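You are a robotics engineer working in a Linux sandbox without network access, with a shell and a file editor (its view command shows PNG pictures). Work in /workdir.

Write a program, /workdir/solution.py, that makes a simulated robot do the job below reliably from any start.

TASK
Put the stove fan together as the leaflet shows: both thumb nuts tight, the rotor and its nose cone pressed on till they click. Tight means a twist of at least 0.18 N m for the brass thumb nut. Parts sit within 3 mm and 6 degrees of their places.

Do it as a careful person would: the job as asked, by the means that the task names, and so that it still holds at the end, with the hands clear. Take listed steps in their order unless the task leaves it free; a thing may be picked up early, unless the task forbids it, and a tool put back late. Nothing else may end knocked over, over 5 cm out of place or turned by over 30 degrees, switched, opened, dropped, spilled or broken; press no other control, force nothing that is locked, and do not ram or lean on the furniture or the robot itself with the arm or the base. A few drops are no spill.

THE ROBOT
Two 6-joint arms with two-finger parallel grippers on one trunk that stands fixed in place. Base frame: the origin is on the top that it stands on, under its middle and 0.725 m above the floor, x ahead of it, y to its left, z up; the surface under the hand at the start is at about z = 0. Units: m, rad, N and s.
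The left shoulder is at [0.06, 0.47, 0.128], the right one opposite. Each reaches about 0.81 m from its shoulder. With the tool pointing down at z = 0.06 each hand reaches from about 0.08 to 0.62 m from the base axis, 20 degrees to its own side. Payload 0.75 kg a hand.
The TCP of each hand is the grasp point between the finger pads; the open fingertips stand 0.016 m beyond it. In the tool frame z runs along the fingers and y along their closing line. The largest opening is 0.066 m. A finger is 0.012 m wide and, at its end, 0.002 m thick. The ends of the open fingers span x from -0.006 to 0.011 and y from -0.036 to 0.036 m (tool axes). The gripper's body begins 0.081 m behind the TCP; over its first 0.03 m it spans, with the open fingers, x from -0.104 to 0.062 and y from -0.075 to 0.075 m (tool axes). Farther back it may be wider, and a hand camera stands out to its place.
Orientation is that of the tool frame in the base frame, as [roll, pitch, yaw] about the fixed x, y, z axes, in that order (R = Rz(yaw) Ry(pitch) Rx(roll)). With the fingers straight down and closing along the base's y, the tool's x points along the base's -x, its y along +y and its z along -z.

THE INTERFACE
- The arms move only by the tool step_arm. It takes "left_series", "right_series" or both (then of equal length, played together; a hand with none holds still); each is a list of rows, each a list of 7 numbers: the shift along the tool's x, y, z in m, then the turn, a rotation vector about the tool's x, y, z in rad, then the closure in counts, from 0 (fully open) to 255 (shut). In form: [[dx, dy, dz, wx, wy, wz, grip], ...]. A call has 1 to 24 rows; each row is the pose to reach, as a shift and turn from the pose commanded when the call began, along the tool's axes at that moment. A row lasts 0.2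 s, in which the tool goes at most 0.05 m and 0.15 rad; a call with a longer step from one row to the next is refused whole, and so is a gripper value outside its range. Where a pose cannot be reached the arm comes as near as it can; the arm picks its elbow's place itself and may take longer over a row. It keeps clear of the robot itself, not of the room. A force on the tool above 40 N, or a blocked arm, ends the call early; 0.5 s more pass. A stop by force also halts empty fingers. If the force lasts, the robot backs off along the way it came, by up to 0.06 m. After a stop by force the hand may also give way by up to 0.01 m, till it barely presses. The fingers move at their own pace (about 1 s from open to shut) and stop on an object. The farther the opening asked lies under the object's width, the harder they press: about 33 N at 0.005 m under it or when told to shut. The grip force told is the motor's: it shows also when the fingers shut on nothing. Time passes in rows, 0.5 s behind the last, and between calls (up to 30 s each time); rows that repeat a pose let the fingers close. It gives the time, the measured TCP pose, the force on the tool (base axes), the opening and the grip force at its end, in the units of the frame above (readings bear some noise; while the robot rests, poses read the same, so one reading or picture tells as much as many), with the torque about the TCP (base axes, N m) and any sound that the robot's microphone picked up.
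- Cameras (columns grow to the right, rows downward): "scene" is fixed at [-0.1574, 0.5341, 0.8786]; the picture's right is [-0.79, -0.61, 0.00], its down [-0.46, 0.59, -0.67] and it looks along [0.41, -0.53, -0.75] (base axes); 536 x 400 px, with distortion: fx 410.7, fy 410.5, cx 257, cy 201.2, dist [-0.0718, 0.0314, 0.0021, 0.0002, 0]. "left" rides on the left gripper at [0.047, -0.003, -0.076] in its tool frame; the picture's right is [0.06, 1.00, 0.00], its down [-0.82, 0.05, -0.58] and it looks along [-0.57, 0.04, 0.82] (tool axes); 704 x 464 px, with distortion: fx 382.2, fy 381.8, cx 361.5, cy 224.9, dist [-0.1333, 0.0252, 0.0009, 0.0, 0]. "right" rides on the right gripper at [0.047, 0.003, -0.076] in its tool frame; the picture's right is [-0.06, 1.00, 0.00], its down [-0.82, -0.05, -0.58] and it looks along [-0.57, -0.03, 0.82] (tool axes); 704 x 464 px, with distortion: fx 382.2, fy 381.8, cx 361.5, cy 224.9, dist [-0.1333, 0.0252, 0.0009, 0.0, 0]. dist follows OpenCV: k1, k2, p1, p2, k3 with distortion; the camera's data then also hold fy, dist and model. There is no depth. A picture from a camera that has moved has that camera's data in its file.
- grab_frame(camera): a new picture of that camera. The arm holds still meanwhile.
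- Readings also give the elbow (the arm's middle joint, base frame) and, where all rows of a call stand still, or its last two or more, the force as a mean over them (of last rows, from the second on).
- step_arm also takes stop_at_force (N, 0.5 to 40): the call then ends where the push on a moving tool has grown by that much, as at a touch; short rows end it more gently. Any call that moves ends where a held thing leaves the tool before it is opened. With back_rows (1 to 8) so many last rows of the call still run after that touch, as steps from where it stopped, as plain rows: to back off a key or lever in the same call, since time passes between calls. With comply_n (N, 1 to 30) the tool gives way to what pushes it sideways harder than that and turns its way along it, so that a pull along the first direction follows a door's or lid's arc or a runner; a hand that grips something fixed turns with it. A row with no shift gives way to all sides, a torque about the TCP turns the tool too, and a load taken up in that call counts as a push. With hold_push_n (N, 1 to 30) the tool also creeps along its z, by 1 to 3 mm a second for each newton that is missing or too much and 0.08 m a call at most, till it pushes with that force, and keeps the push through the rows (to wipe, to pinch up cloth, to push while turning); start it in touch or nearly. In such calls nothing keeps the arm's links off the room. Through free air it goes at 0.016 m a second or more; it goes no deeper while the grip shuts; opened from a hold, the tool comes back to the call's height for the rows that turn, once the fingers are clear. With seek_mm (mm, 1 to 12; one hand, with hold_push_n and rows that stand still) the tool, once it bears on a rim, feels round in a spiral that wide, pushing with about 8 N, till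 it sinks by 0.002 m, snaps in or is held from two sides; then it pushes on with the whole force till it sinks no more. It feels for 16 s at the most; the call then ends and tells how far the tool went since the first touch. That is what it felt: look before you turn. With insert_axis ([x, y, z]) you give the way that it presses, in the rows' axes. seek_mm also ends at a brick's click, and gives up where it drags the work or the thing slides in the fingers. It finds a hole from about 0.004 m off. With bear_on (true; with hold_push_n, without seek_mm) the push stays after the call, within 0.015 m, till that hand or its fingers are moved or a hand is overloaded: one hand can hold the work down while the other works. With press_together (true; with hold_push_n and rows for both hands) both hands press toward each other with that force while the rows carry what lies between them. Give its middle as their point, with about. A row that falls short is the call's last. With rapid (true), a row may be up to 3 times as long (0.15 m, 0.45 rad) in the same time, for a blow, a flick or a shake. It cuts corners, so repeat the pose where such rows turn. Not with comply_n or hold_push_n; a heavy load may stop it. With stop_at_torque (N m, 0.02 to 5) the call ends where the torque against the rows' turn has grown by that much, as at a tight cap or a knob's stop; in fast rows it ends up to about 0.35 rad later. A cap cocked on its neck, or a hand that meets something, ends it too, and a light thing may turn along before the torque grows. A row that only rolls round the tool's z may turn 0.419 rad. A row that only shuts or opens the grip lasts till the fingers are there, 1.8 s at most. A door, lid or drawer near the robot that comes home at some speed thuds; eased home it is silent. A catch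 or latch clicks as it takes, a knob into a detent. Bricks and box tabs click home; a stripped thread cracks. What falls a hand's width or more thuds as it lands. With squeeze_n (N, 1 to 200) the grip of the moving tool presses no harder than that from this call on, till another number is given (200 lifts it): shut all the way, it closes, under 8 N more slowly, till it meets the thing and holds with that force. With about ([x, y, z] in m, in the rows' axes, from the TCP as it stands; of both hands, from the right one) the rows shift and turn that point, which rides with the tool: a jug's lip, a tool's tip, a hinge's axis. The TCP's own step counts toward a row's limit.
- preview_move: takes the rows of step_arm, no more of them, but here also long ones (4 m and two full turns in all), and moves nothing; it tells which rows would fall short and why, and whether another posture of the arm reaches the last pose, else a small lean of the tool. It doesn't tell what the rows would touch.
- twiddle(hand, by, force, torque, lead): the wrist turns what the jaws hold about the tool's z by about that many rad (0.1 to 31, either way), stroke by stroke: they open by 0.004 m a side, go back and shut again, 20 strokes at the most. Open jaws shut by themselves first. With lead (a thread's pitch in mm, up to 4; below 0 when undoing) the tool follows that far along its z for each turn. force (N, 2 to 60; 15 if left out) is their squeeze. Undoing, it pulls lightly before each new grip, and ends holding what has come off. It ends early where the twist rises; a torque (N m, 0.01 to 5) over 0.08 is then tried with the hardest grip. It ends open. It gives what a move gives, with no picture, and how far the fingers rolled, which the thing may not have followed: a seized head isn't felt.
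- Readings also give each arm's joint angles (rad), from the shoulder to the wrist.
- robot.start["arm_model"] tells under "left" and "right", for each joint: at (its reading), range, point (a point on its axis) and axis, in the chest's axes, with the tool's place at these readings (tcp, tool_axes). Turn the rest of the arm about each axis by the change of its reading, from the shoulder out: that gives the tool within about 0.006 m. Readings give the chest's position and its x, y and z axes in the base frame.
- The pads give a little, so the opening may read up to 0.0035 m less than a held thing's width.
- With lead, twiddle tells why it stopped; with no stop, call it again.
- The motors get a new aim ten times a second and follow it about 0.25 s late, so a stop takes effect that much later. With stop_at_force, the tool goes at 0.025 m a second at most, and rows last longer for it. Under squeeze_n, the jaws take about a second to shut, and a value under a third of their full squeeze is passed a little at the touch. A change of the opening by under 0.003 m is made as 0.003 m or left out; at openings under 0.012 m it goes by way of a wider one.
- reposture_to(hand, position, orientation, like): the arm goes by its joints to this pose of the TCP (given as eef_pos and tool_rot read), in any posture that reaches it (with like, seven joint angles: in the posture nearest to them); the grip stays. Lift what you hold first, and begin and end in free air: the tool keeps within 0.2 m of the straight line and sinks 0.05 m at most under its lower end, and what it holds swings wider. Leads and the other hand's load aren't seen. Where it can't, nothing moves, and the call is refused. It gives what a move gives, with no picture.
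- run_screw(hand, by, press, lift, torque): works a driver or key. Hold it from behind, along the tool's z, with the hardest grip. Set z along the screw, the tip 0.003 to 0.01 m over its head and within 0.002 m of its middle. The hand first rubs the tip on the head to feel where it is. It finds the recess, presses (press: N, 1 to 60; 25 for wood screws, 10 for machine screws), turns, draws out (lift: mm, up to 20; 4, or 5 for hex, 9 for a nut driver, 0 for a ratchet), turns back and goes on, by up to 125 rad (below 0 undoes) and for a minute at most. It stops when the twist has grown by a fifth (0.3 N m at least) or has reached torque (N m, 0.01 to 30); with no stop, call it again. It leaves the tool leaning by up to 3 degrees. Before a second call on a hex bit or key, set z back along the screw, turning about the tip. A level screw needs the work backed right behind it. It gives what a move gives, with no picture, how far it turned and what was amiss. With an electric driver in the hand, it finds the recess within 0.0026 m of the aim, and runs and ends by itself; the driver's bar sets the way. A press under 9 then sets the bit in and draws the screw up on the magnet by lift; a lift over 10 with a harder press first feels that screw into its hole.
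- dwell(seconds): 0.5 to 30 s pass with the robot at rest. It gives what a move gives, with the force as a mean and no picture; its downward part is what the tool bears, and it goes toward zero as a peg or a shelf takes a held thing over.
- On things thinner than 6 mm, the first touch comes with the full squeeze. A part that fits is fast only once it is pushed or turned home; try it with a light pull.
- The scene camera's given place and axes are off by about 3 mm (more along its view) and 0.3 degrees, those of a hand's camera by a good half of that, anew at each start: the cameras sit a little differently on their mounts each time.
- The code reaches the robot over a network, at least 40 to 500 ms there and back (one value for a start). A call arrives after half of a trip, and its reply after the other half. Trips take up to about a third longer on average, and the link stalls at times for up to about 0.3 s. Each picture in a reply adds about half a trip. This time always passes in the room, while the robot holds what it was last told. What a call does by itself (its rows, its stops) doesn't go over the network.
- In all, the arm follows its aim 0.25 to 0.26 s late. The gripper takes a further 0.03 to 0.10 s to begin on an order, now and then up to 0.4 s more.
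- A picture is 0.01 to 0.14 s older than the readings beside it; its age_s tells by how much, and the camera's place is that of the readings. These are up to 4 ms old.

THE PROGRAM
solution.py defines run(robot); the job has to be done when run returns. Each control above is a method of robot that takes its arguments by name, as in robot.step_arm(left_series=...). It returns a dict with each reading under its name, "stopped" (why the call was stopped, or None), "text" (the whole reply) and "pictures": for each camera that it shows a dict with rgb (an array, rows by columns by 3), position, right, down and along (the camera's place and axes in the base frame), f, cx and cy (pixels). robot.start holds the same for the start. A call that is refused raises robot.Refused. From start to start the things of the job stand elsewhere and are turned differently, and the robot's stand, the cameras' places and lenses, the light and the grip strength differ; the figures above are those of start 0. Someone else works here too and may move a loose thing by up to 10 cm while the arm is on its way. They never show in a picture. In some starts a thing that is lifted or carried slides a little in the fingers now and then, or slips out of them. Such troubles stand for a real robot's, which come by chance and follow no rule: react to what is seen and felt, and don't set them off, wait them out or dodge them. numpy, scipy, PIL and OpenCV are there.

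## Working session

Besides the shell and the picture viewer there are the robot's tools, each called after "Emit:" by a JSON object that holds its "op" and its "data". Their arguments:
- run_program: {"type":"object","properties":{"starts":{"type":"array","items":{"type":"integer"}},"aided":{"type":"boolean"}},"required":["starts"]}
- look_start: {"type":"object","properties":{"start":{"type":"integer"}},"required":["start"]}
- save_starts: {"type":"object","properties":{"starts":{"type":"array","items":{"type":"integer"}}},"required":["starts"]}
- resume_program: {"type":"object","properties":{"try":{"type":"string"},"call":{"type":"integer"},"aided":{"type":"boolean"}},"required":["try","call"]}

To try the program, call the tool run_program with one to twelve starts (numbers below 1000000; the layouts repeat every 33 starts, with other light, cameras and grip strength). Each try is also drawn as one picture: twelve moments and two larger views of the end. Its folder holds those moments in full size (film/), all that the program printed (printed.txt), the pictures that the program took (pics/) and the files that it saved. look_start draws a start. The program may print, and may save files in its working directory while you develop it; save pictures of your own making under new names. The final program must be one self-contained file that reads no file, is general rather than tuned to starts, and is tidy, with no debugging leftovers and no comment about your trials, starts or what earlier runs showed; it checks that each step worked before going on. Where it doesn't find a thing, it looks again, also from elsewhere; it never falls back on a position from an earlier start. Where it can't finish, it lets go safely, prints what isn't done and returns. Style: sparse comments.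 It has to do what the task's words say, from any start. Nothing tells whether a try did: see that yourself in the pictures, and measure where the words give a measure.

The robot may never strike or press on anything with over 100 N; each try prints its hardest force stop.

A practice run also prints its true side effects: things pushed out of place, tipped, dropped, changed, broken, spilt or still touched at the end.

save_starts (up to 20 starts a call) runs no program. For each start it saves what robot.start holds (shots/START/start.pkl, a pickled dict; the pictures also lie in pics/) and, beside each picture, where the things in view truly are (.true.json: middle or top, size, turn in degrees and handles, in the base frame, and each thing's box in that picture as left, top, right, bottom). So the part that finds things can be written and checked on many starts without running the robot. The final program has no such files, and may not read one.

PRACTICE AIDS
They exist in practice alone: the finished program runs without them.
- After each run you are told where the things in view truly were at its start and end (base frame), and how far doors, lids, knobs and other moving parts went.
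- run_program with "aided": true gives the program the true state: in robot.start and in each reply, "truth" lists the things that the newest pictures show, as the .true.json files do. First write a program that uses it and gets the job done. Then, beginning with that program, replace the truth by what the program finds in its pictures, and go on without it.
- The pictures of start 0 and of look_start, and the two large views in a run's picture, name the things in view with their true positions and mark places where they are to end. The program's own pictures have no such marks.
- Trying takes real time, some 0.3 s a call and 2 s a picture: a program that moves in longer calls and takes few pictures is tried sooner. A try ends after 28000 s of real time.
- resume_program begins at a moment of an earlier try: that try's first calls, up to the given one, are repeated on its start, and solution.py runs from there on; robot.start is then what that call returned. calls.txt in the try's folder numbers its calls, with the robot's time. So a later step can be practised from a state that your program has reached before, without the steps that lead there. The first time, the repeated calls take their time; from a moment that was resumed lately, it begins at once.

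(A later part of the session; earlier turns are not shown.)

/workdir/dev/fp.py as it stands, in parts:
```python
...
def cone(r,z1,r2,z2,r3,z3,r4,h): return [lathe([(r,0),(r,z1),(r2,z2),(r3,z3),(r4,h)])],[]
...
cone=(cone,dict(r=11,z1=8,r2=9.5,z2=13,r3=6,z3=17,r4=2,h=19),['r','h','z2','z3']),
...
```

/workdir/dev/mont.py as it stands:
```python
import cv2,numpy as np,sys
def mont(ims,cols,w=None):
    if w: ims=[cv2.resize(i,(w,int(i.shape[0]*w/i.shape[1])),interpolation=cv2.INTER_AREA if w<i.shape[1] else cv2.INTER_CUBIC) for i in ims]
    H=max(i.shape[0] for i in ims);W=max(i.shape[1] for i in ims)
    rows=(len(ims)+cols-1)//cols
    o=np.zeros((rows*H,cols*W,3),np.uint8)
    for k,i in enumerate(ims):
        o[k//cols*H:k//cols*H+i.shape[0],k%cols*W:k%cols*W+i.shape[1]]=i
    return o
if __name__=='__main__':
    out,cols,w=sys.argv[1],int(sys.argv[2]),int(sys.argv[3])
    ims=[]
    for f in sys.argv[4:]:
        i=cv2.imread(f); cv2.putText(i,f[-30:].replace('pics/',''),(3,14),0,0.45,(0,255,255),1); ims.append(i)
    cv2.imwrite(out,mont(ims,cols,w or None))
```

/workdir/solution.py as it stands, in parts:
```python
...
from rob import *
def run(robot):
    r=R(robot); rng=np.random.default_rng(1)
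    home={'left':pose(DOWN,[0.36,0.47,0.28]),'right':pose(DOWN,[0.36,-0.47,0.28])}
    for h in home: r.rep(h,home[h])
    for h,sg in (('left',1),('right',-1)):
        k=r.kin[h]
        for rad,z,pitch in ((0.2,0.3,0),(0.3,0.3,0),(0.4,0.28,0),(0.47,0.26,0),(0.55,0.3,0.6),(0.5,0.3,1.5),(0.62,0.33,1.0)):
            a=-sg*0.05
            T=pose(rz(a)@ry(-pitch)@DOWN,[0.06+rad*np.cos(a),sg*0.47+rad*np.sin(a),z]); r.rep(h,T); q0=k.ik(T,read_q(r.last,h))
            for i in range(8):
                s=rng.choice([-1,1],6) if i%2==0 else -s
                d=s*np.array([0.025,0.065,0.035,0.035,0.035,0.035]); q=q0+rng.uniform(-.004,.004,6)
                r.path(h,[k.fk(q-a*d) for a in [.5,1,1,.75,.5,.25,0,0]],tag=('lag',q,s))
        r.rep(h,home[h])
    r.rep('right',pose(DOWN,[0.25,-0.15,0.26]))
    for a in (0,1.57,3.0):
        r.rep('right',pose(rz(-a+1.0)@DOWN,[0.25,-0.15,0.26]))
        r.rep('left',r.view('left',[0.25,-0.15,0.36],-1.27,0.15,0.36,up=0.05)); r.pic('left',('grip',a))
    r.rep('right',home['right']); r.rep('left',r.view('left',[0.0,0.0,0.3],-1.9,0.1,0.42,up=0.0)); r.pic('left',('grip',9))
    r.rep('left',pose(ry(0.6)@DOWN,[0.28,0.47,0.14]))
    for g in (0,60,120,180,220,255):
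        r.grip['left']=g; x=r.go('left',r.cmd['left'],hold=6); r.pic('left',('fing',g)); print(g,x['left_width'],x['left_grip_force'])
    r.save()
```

View /workdir/view/m1.png

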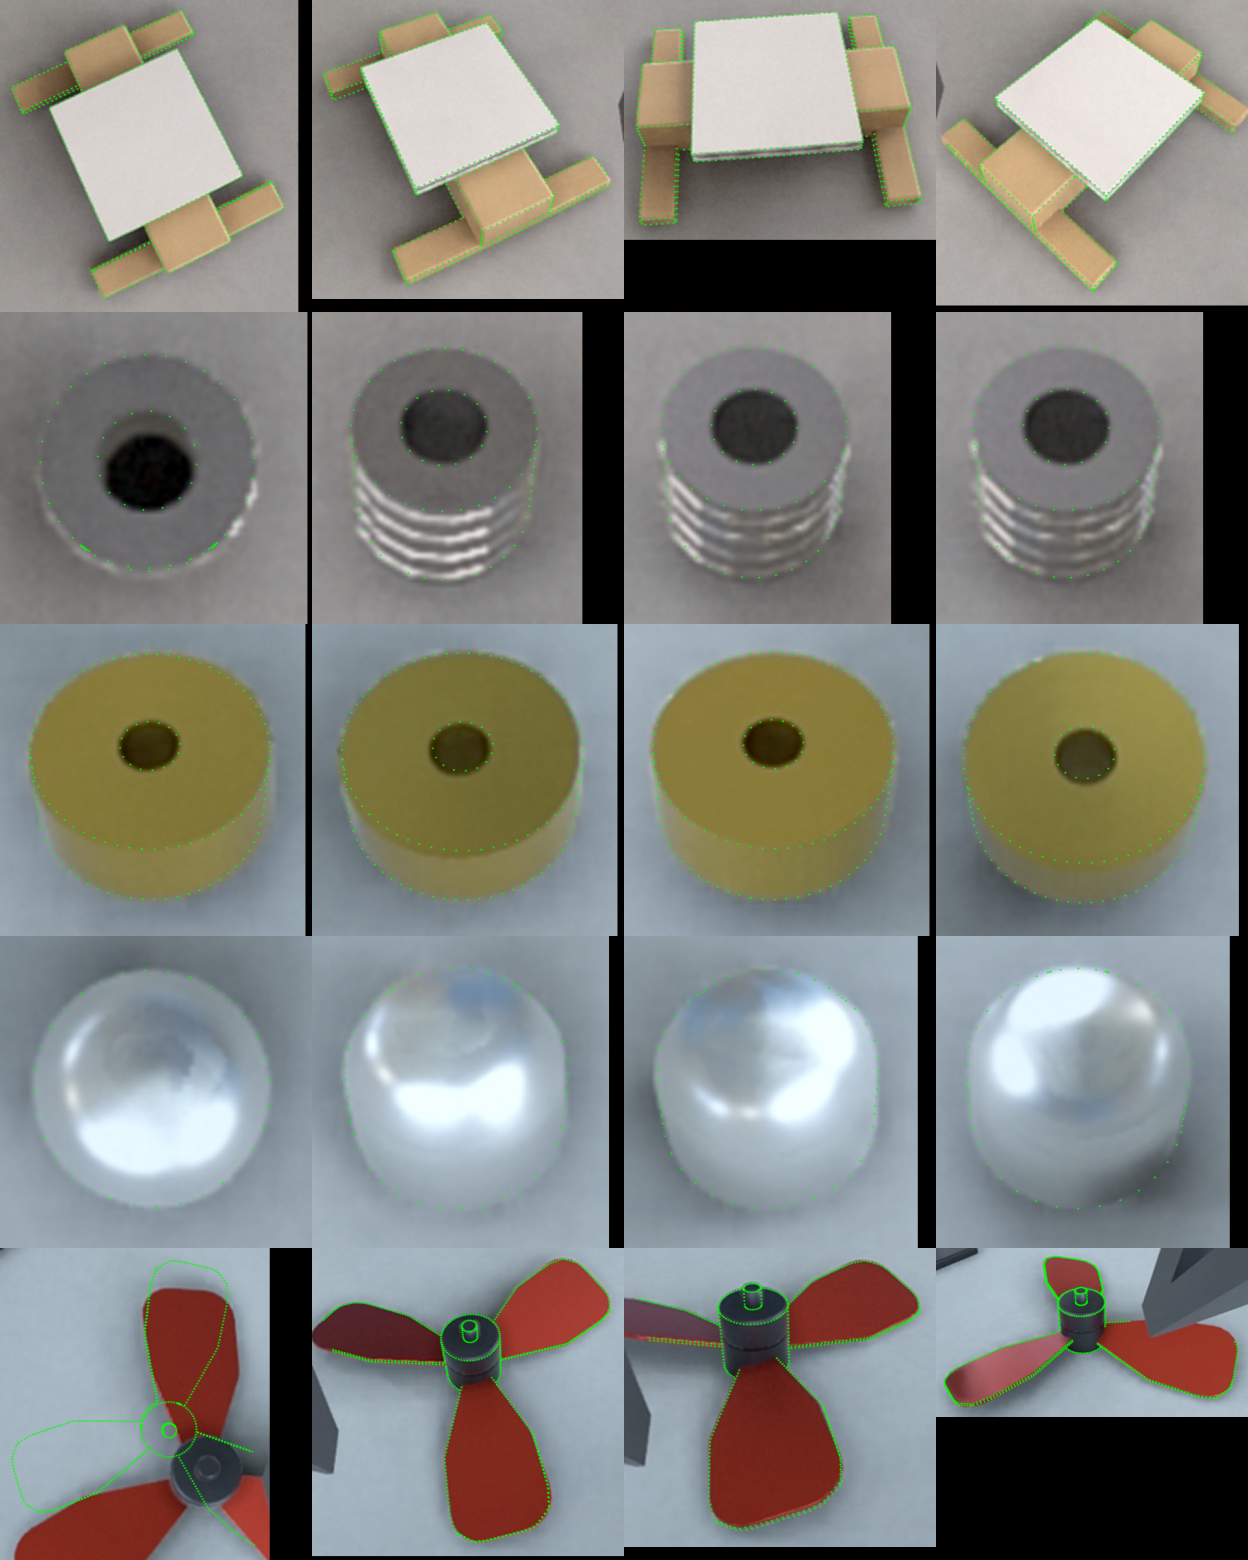

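```bash
cd /workdir; sed -i 's/for a in (0,1.57,3.0):/for a in (0,1.57,2.6):/; s/^def run(robot):/def run(robot):\n    r=R(robot)\n    try: work(r)\n    finally: r.save()\ndef work(r):/; s/    r=R(robot); rng/    rng/' solution.py
```

```text
(no output)
```

Emit:
{"op": "run_program", "data": {"starts": [9,22]}}

```text
start 9: the program ran to its end; ended at 335 s after 156 calls; force stops 0; side effects: none; picture: runs/012_start9/film.png
truly, at the start (base frame, m): stove fan stand middle [0.228, 0.033, 0.087], turned 167.0 degrees; thermoelectric tile middle [0.194, 0.302, 0.016], turned -62.0 degrees; finned heat sink middle [0.113, 0.168, 0.028], turned -12.0 degrees; fan motor middle [0.389, 0.182, 0.014], turned -68.0 degrees; motor strap middle [0.304, 0.324, 0.009], turned 0.0 degrees; steel spacer middle [0.349, 0.044, 0.007], turned -4.0 degrees; steel spacer middle [0.097, -0.202, 0.007], turned 56.0 degrees; brass thumb nut middle [0.457, -0.309, 0.008], turned -111.0 degrees; brass thumb nut middle [0.315, -0.109, 0.008], turned -152.0 degrees; three-vaned rotor middle [0.299, -0.247, 0.016], turned -87.0 degrees; nose cone middle [0.182, -0.194, 0.01], turned 68.0 degrees; tile rest middle [0.194, 0.302, 0.007], turned -62.0 degrees; leaflet middle [0.567, 0.18, 0.118], turned -89.0 degrees
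truly, at the end (base frame, m): stove fan stand middle [0.228, 0.033, 0.087], turned 167.0 degrees; thermoelectric tile middle [0.194, 0.302, 0.016], turned -62.0 degrees; finned heat sink middle [0.113, 0.168, 0.028], turned -12.0 degrees; fan motor middle [0.389, 0.182, 0.014], turned -68.0 degrees; motor strap middle [0.304, 0.324, 0.009], turned 0.0 degrees; steel spacer middle [0.349, 0.044, 0.007], turned -4.0 degrees; steel spacer middle [0.097, -0.202, 0.007], turned 56.0 degrees; brass thumb nut middle [0.457, -0.309, 0.008], turned -111.0 degrees; brass thumb nut middle [0.315, -0.109, 0.008], turned -152.0 degrees; three-vaned rotor middle [0.299, -0.247, 0.016], turned -87.0 degrees; nose cone middle [0.182, -0.194, 0.01], turned 68.0 degrees; tile rest middle [0.194, 0.302, 0.007], turned -62.0 degrees; fountain cover middle [0.245, -0.62, 0.013], turned -90.0 degrees; leaflet middle [0.567, 0.18, 0.118], turned -89.0 degrees
0 0.066 0.1
60 0.0501 0.0
120 0.035 0.2
180 0.019 0.0
220 0.01 0.1
255 0.0 23.3

start 22: the program ran to its end; ended at 303 s after 156 calls; force stops 0; side effects: none; picture: runs/012_start22/film.png
truly, at the start (base frame, m): stove fan stand middle [0.26, -0.02, 0.087], turned -90.0 degrees; thermoelectric tile middle [0.167, 0.229, 0.016], turned -96.0 degrees; finned heat sink middle [0.264, 0.15, 0.028], turned -102.0 degrees; fan motor middle [0.369, 0.234, 0.014], turned -114.0 degrees; motor strap middle [0.135, 0.055, 0.009], turned 91.0 degrees; steel spacer middle [0.378, -0.091, 0.007], turned 171.0 degrees; steel spacer middle [0.365, 0.019, 0.007], turned 105.0 degrees; brass thumb nut middle [0.176, -0.142, 0.008], turned 16.0 degrees; brass thumb nut middle [0.487, -0.082, 0.008], turned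 -97.0 degrees; three-vaned rotor middle [0.267, -0.34, 0.016], turned -80.0 degrees; nose cone middle [0.186, -0.081, 0.01], turned -90.0 degrees; leaflet middle [0.551, 0.178, 0.118], turned -93.0 degrees; tile rest middle [0.167, 0.229, 0.007], turned -96.0 degrees
truly, at the end (base frame, m): stove fan stand middle [0.26, -0.02, 0.087], turned -90.0 degrees; thermoelectric tile middle [0.167, 0.229, 0.016], turned -96.0 degrees; finned heat sink middle [0.264, 0.15, 0.028], turned -102.0 degrees; fan motor middle [0.369, 0.234, 0.014], turned -114.0 degrees; motor strap middle [0.135, 0.055, 0.009], turned 91.0 degrees; steel spacer middle [0.378, -0.091, 0.007], turned 171.0 degrees; steel spacer middle [0.365, 0.019, 0.007], turned 105.0 degrees; brass thumb nut middle [0.176, -0.142, 0.008], turned 16.0 degrees; brass thumb nut middle [0.487, -0.082, 0.008], turned -97.0 degrees; three-vaned rotor middle [0.267, -0.34, 0.016], turned -80.0 degrees; nose cone middle [0.186, -0.081, 0.01], turned -90.0 degrees; tile rest middle [0.167, 0.229, 0.007], turned -96.0 degrees; fountain cover middle [0.245, -0.62, 0.013], turned -90.0 degrees; leaflet middle [0.551, 0.178, 0.118], turned -93.0 degrees
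0 0.0659 0.0
60 0.05 0.1
120 0.0352 0.1
180 0.0189 0.1
220 0.01 0.0
255 0.0 25.6
```

```bash
cd /workdir/dev; python3 an2.py ../runs/012_*
```

```text
Traceback (most recent call last):
  File "/workdir/dev/an2.py", line 11, in <module>
    k=Kin(st,hh); L=[(t[1],t[2],(k.ik(read_pose(r,h),t[1])-t[1])*1e3,grav(k,t[1])) for t,h,T,r in log if h==hh and t[0]=='lag']
                                                                                                                   ~^^^
IndexError: string index out of range
```

```bash
cd /workdir; ls dev runs view; cat dev/an2.py; cat dev/kin.py; cat dev/rob.py; cat solution.py
```

```text
dev:
__pycache__
an1.py
an2.py
cone_fit.pkl
em.py
fitmodel.py
fp.py
fs.py
fs2.py
kin.py
layouts.py
mont.py
motor_fit.pkl
nut_fit.pkl
rob.py
rotor_fit.pkl
showpics.py
sink_fit.pkl
spacer_fit.pkl
stand_fit.pkl
stand_fit2.pkl
stand_fit3.pkl
strap_fit.pkl
tile_fit.pkl
vis.py

runs:
002_start1
004_start0
005_start3
006_start3
007_start30
008_start3
009_start3
010_start22
010_start9
011_start22
011_start9
012_start22
012_start9

view:
m1.png
m2.png
m3.png
m4.png
from rob import *
import cv2
from mont import mont
np.set_printoptions(precision=1,suppress=True,linewidth=200)
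def grav(k,q):
    T,P,A=k.chain(q); ms=[(1,(P[1]+P[2])/2,0.8),(2,(P[2]+P[4])/2,0.7),(4,P[5],0.2),(5,T[:3,3]+T[:3,:3]@np.array([-0.01,0,-0.1]),0.7)]
    return np.array([sum(np.cross(c-P[j],[0,0,-9.81*m])@A[j] for i,c,m in ms if i>=j) for j in range(6)])
for run in sys.argv[1:]:
  st,log,pics=pickle.load(open(run+'/log.pkl','rb'))
  for hh in ('left','right'):
    k=Kin(st,hh); L=[(t[1],t[2],(k.ik(read_pose(r,h),t[1])-t[1])*1e3,grav(k,t[1])) for t,h,T,r in log if h==hh and t[0]=='lag']
    q,s,e,G=map(np.array,zip(*L)); print(run,hh)
    for j in range(6):
        A=np.c_[np.ones(len(q)),G[:,j],-s[:,j],-s[:,j]*abs(G[:,j])]; c=np.linalg.solve(A.T@A+1e-2*np.eye(4),A.T@e[:,j]); print('  ',j,c,'rms',(e[:,j]-A@c).std().round(1),'G',G[:,j].min().round(1),G[:,j].max().round(1), *([[(round(G[i,j],1).item(),round(e[i:i+8,j][s[i:i+8,j]>0].mean()),round(e[i:i+8,j][s[i:i+8,j]<0].mean())) for i in range(0,len(q),8)]] if j in(1,2,4) and hh=='left' else []))
cv2.imwrite('/workdir/view/m1.png',mont([np.ascontiguousarray(((pics[i]['rgb'][::-1,::-1,::-1]/255)**0.7*255).astype(np.uint8)) for i in (0,1,2,3,4,8)],3,600))
import numpy as np
from scipy.spatial.transform import Rotation as Rot
def rv(w): return Rot.from_rotvec(w).as_matrix()
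def logr(R): return Rot.from_matrix(R).as_rotvec()
def pose(R=None,p=(0,0,0)):
    T=np.eye(4)
    if R is not None: T[:3,:3]=R
    T[:3,3]=p; return T
def inv(T): return pose(T[:3,:3].T,-T[:3,:3].T@T[:3,3])
def rx(a): return rv([a,0,0])
def ry(a): return rv([0,a,0])
def rz(a): return rv([0,0,a])
DOWN=np.diag([-1.,1,-1])
J6=[0,1,3,4,5,6]
def read_pose(r,h): return pose(Rot.from_euler('xyz',r[h+'_tool_rot']).as_matrix(),r[h+'_eef_pos'])
def read_q(r,h): return np.array(r[h+'_joint angles'])[J6]
class Kin:
    def __init__(s,start,h):
        m=start['arm_model'][h]
        s.q0=np.array(m['at'])[J6]; s.lim=np.array(m['range'])[J6]
        s.pt=np.array(m['point'])[J6]+start['chest position']; s.ax=np.array(m['axis'])[J6]
        s.ax/=np.linalg.norm(s.ax,axis=1)[:,None]
        s.T0=pose(Rot.from_matrix(np.array(m['tool_axes']).T).as_matrix(),np.array(m['tcp'])+start['chest position'])
    def chain(s,q):
        T=np.eye(4);P=[];A=[]
        for i in range(6):
            P.append(T[:3,:3]@s.pt[i]+T[:3,3]);A.append(T[:3,:3]@s.ax[i])
            R=rv(s.ax[i]*(q[i]-s.q0[i])); T=T@pose(R,s.pt[i]-R@s.pt[i])
        return T@s.T0,np.array(P),np.array(A)
    def fk(s,q): return s.chain(q)[0]
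    def jac(s,q):
        T,P,A=s.chain(q); return np.vstack([np.cross(A,T[:3,3]-P).T,A.T])
    def ik(s,T,q):
        q=q.copy()
        for _ in range(50):
            F=s.fk(q); e=np.r_[T[:3,3]-F[:3,3],logr(T[:3,:3]@F[:3,:3].T)]
            if abs(e).max()<1e-7: break
            J=s.jac(q); d=np.linalg.solve(J.T@J+1e-6*np.eye(6),J.T@e)
            q+=d*min(1,0.3/abs(d).max())
        return q
import sys,pickle; sys.path.insert(0,'/workdir/dev')
from kin import *
L1=np.hypot(0.3,0.0595); A1=np.arctan2(0.0595,0.3); L2=0.3; L3=0.1997
def ik_all(T,h):
    sg=-1 if h=='left' else 1
    sh=np.array([0.06,0.47 if h=='left' else -0.47,0.128])
    w=T[:3,3]-L3*T[:3,2]-sh
    a=np.arctan2(w[1],w[0]); r=np.hypot(w[0],w[1]); d=np.hypot(r,w[2])
    c=(d*d-L1*L1-L2*L2)/(2*L1*L2)
    if abs(c)>=1: return []
    e=np.arccos(c)
    u=np.arctan2(r,w[2])-np.arctan2(L2*np.sin(e),L1+L2*np.cos(e))
    q1=u-A1; q2=e+A1
    M=(rz(a)@ry(q1+q2)).T@T[:3,:3]
    b=np.arccos(np.clip(M[2,2],-1,1)); f=np.arctan2(M[1,2],M[0,2]); g=np.arctan2(M[2,1],-M[2,0])
    wrap=lambda x:(x+np.pi)%(2*np.pi)-np.pi
    out=[]
    for f_,b_,g_ in ((f,b,g),(wrap(f+np.pi),-b,wrap(g+np.pi))):
        q=np.array([sg*a,q1,q2,sg*f_,b_,sg*g_])
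        if (q>np.array([-3,-1.78,0.3,-3,-1.8,-3])).all() and (q<np.array([3,1.2,3.05,3,2.15,3])).all(): out.append(q)
    return out
CAMT={}
class R:
    def __init__(s,robot):
        s.robot=robot; s.st=robot.start; s.log=[]; s.last=s.st
        s.cmd={h:read_pose(s.st,h) for h in ('left','right')}; s.grip={'left':0,'right':0}
        s.kin={h:Kin(s.st,h) for h in s.cmd}; s.pics=[]
        s.cam={}
        for h in s.cmd:
            p=s.st['pictures'].get(h)
            if p: s.cam[h]=inv(s.cmd[h])@pose(np.c_[p['right'],p['down'],p['along']],p['position'])
    def note(s,tag,h,r):
        if 'time_s' in r: s.last=r
        s.log.append((tag,h,s.cmd[h].copy(),{k:v for k,v in r.items() if k not in('pictures',)}))
    def go(s,h,T,hold=2,tag='',step=0.03,**kw):
        D=inv(s.cmd[h])@T; d=D[:3,3]; w=logr(D[:3,:3])
        n=int(max(np.linalg.norm(d)/step,np.linalg.norm(w)/0.14))+1
        rows=[[*(d*k/n),*(w*k/n),s.grip[h]] for k in range(1,n+1)]
        rows+= [rows[-1]]*min(hold,24-n)
        r=s.robot.step_arm(**{h+'_series':rows},**kw)
        s.cmd[h]=T; s.note(tag,h,r)
        if 'reach' in r['text'] or r['stopped']: print('!!',r['stopped'],[l for l in r['text'].split('\n') if 'reach' in l])
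        return r
    def path(s,h,Ts,tag='',**kw):
        rows=[]
        for T in Ts:
            D=inv(s.cmd[h])@T; rows.append([*D[:3,3],*logr(D[:3,:3]),s.grip[h]])
        r=s.robot.step_arm(**{h+'_series':rows},**kw)
        s.cmd[h]=Ts[-1]; s.note(tag,h,r)
        if 'reach' in r['text'] or r['stopped']: print('!!',r['stopped'],[l for l in r['text'].split('\n') if 'reach' in l])
        return r
    def rep(s,h,T):
        qs=ik_all(T,h); q=min(qs,key=lambda q:abs(q[3])+0.3*abs(q[5]))
        r=s.robot.reposture_to(hand=h,position=T[:3,3].tolist(),orientation=Rot.from_matrix(T[:3,:3]).as_euler('xyz').tolist(),like=np.insert(q,2,0).tolist())
        s.cmd[h]=T; s.note('rep',h,r); return r
    def pic(s,h,tag=''):
        r=s.robot.grab_frame(camera=h); p=r['pictures'][h]
        s.pics.append(dict(p,tag=tag,hand=h,read={k:v for k,v in s.last.items() if k not in('pictures','text')},truth=r.get('truth')))
        return p
    def save(s): pickle.dump((s.st,s.log,s.pics),open('log.pkl','wb'))
    def view(s,h,target,az,el,dist,up=0.15):
        along=np.array([np.cos(az)*np.cos(el),np.sin(az)*np.cos(el),-np.sin(el)])
        right=np.array([-np.sin(az),np.cos(az),0]); C=np.c_[right,np.cross(along,right),along]@rx(-up)
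        return pose(C,np.array(target)-dist*along)@inv(s.cam[h])
import sys; sys.path.insert(0,'/workdir/dev')
from rob import *
def run(robot):
    r=R(robot)
    try: work(r)
    finally: r.save()
def work(r):
    rng=np.random.default_rng(1)
    home={'left':pose(DOWN,[0.36,0.47,0.28]),'right':pose(DOWN,[0.36,-0.47,0.28])}
    for h in home: r.rep(h,home[h])
    for h,sg in (('left',1),('right',-1)):
        k=r.kin[h]
        for rad,z,pitch in ((0.2,0.3,0),(0.3,0.3,0),(0.4,0.28,0),(0.47,0.26,0),(0.55,0.3,0.6),(0.5,0.3,1.5),(0.62,0.33,1.0)):
            a=-sg*0.05
            T=pose(rz(a)@ry(-pitch)@DOWN,[0.06+rad*np.cos(a),sg*0.47+rad*np.sin(a),z]); r.rep(h,T); q0=k.ik(T,read_q(r.last,h))
            for i in range(8):
                s=rng.choice([-1,1],6) if i%2==0 else -s
                d=s*np.array([0.025,0.065,0.035,0.035,0.035,0.035]); q=q0+rng.uniform(-.004,.004,6)
                r.path(h,[k.fk(q-a*d) for a in [.5,1,1,.75,.5,.25,0,0]],tag=('lag',q,s))
        r.rep(h,home[h])
    r.rep('right',pose(DOWN,[0.25,-0.15,0.26]))
    for a in (0,1.57,2.6):
        r.rep('right',pose(rz(-a+1.0)@DOWN,[0.25,-0.15,0.26]))
        r.rep('left',r.view('left',[0.25,-0.15,0.36],-1.27,0.15,0.36,up=0.05)); r.pic('left',('grip',a))
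    r.rep('right',home['right']); r.rep('left',r.view('left',[0.0,0.0,0.3],-1.9,0.1,0.42,up=0.0)); r.pic('left',('grip',9))
    r.rep('left',pose(ry(0.6)@DOWN,[0.28,0.47,0.14]))
    for g in (0,60,120,180,220,255):
        r.grip['left']=g; x=r.go('left',r.cmd['left'],hold=6); r.pic('left',('fing',g)); print(g,x['left_width'],x['left_grip_force'])
    r.save()
```

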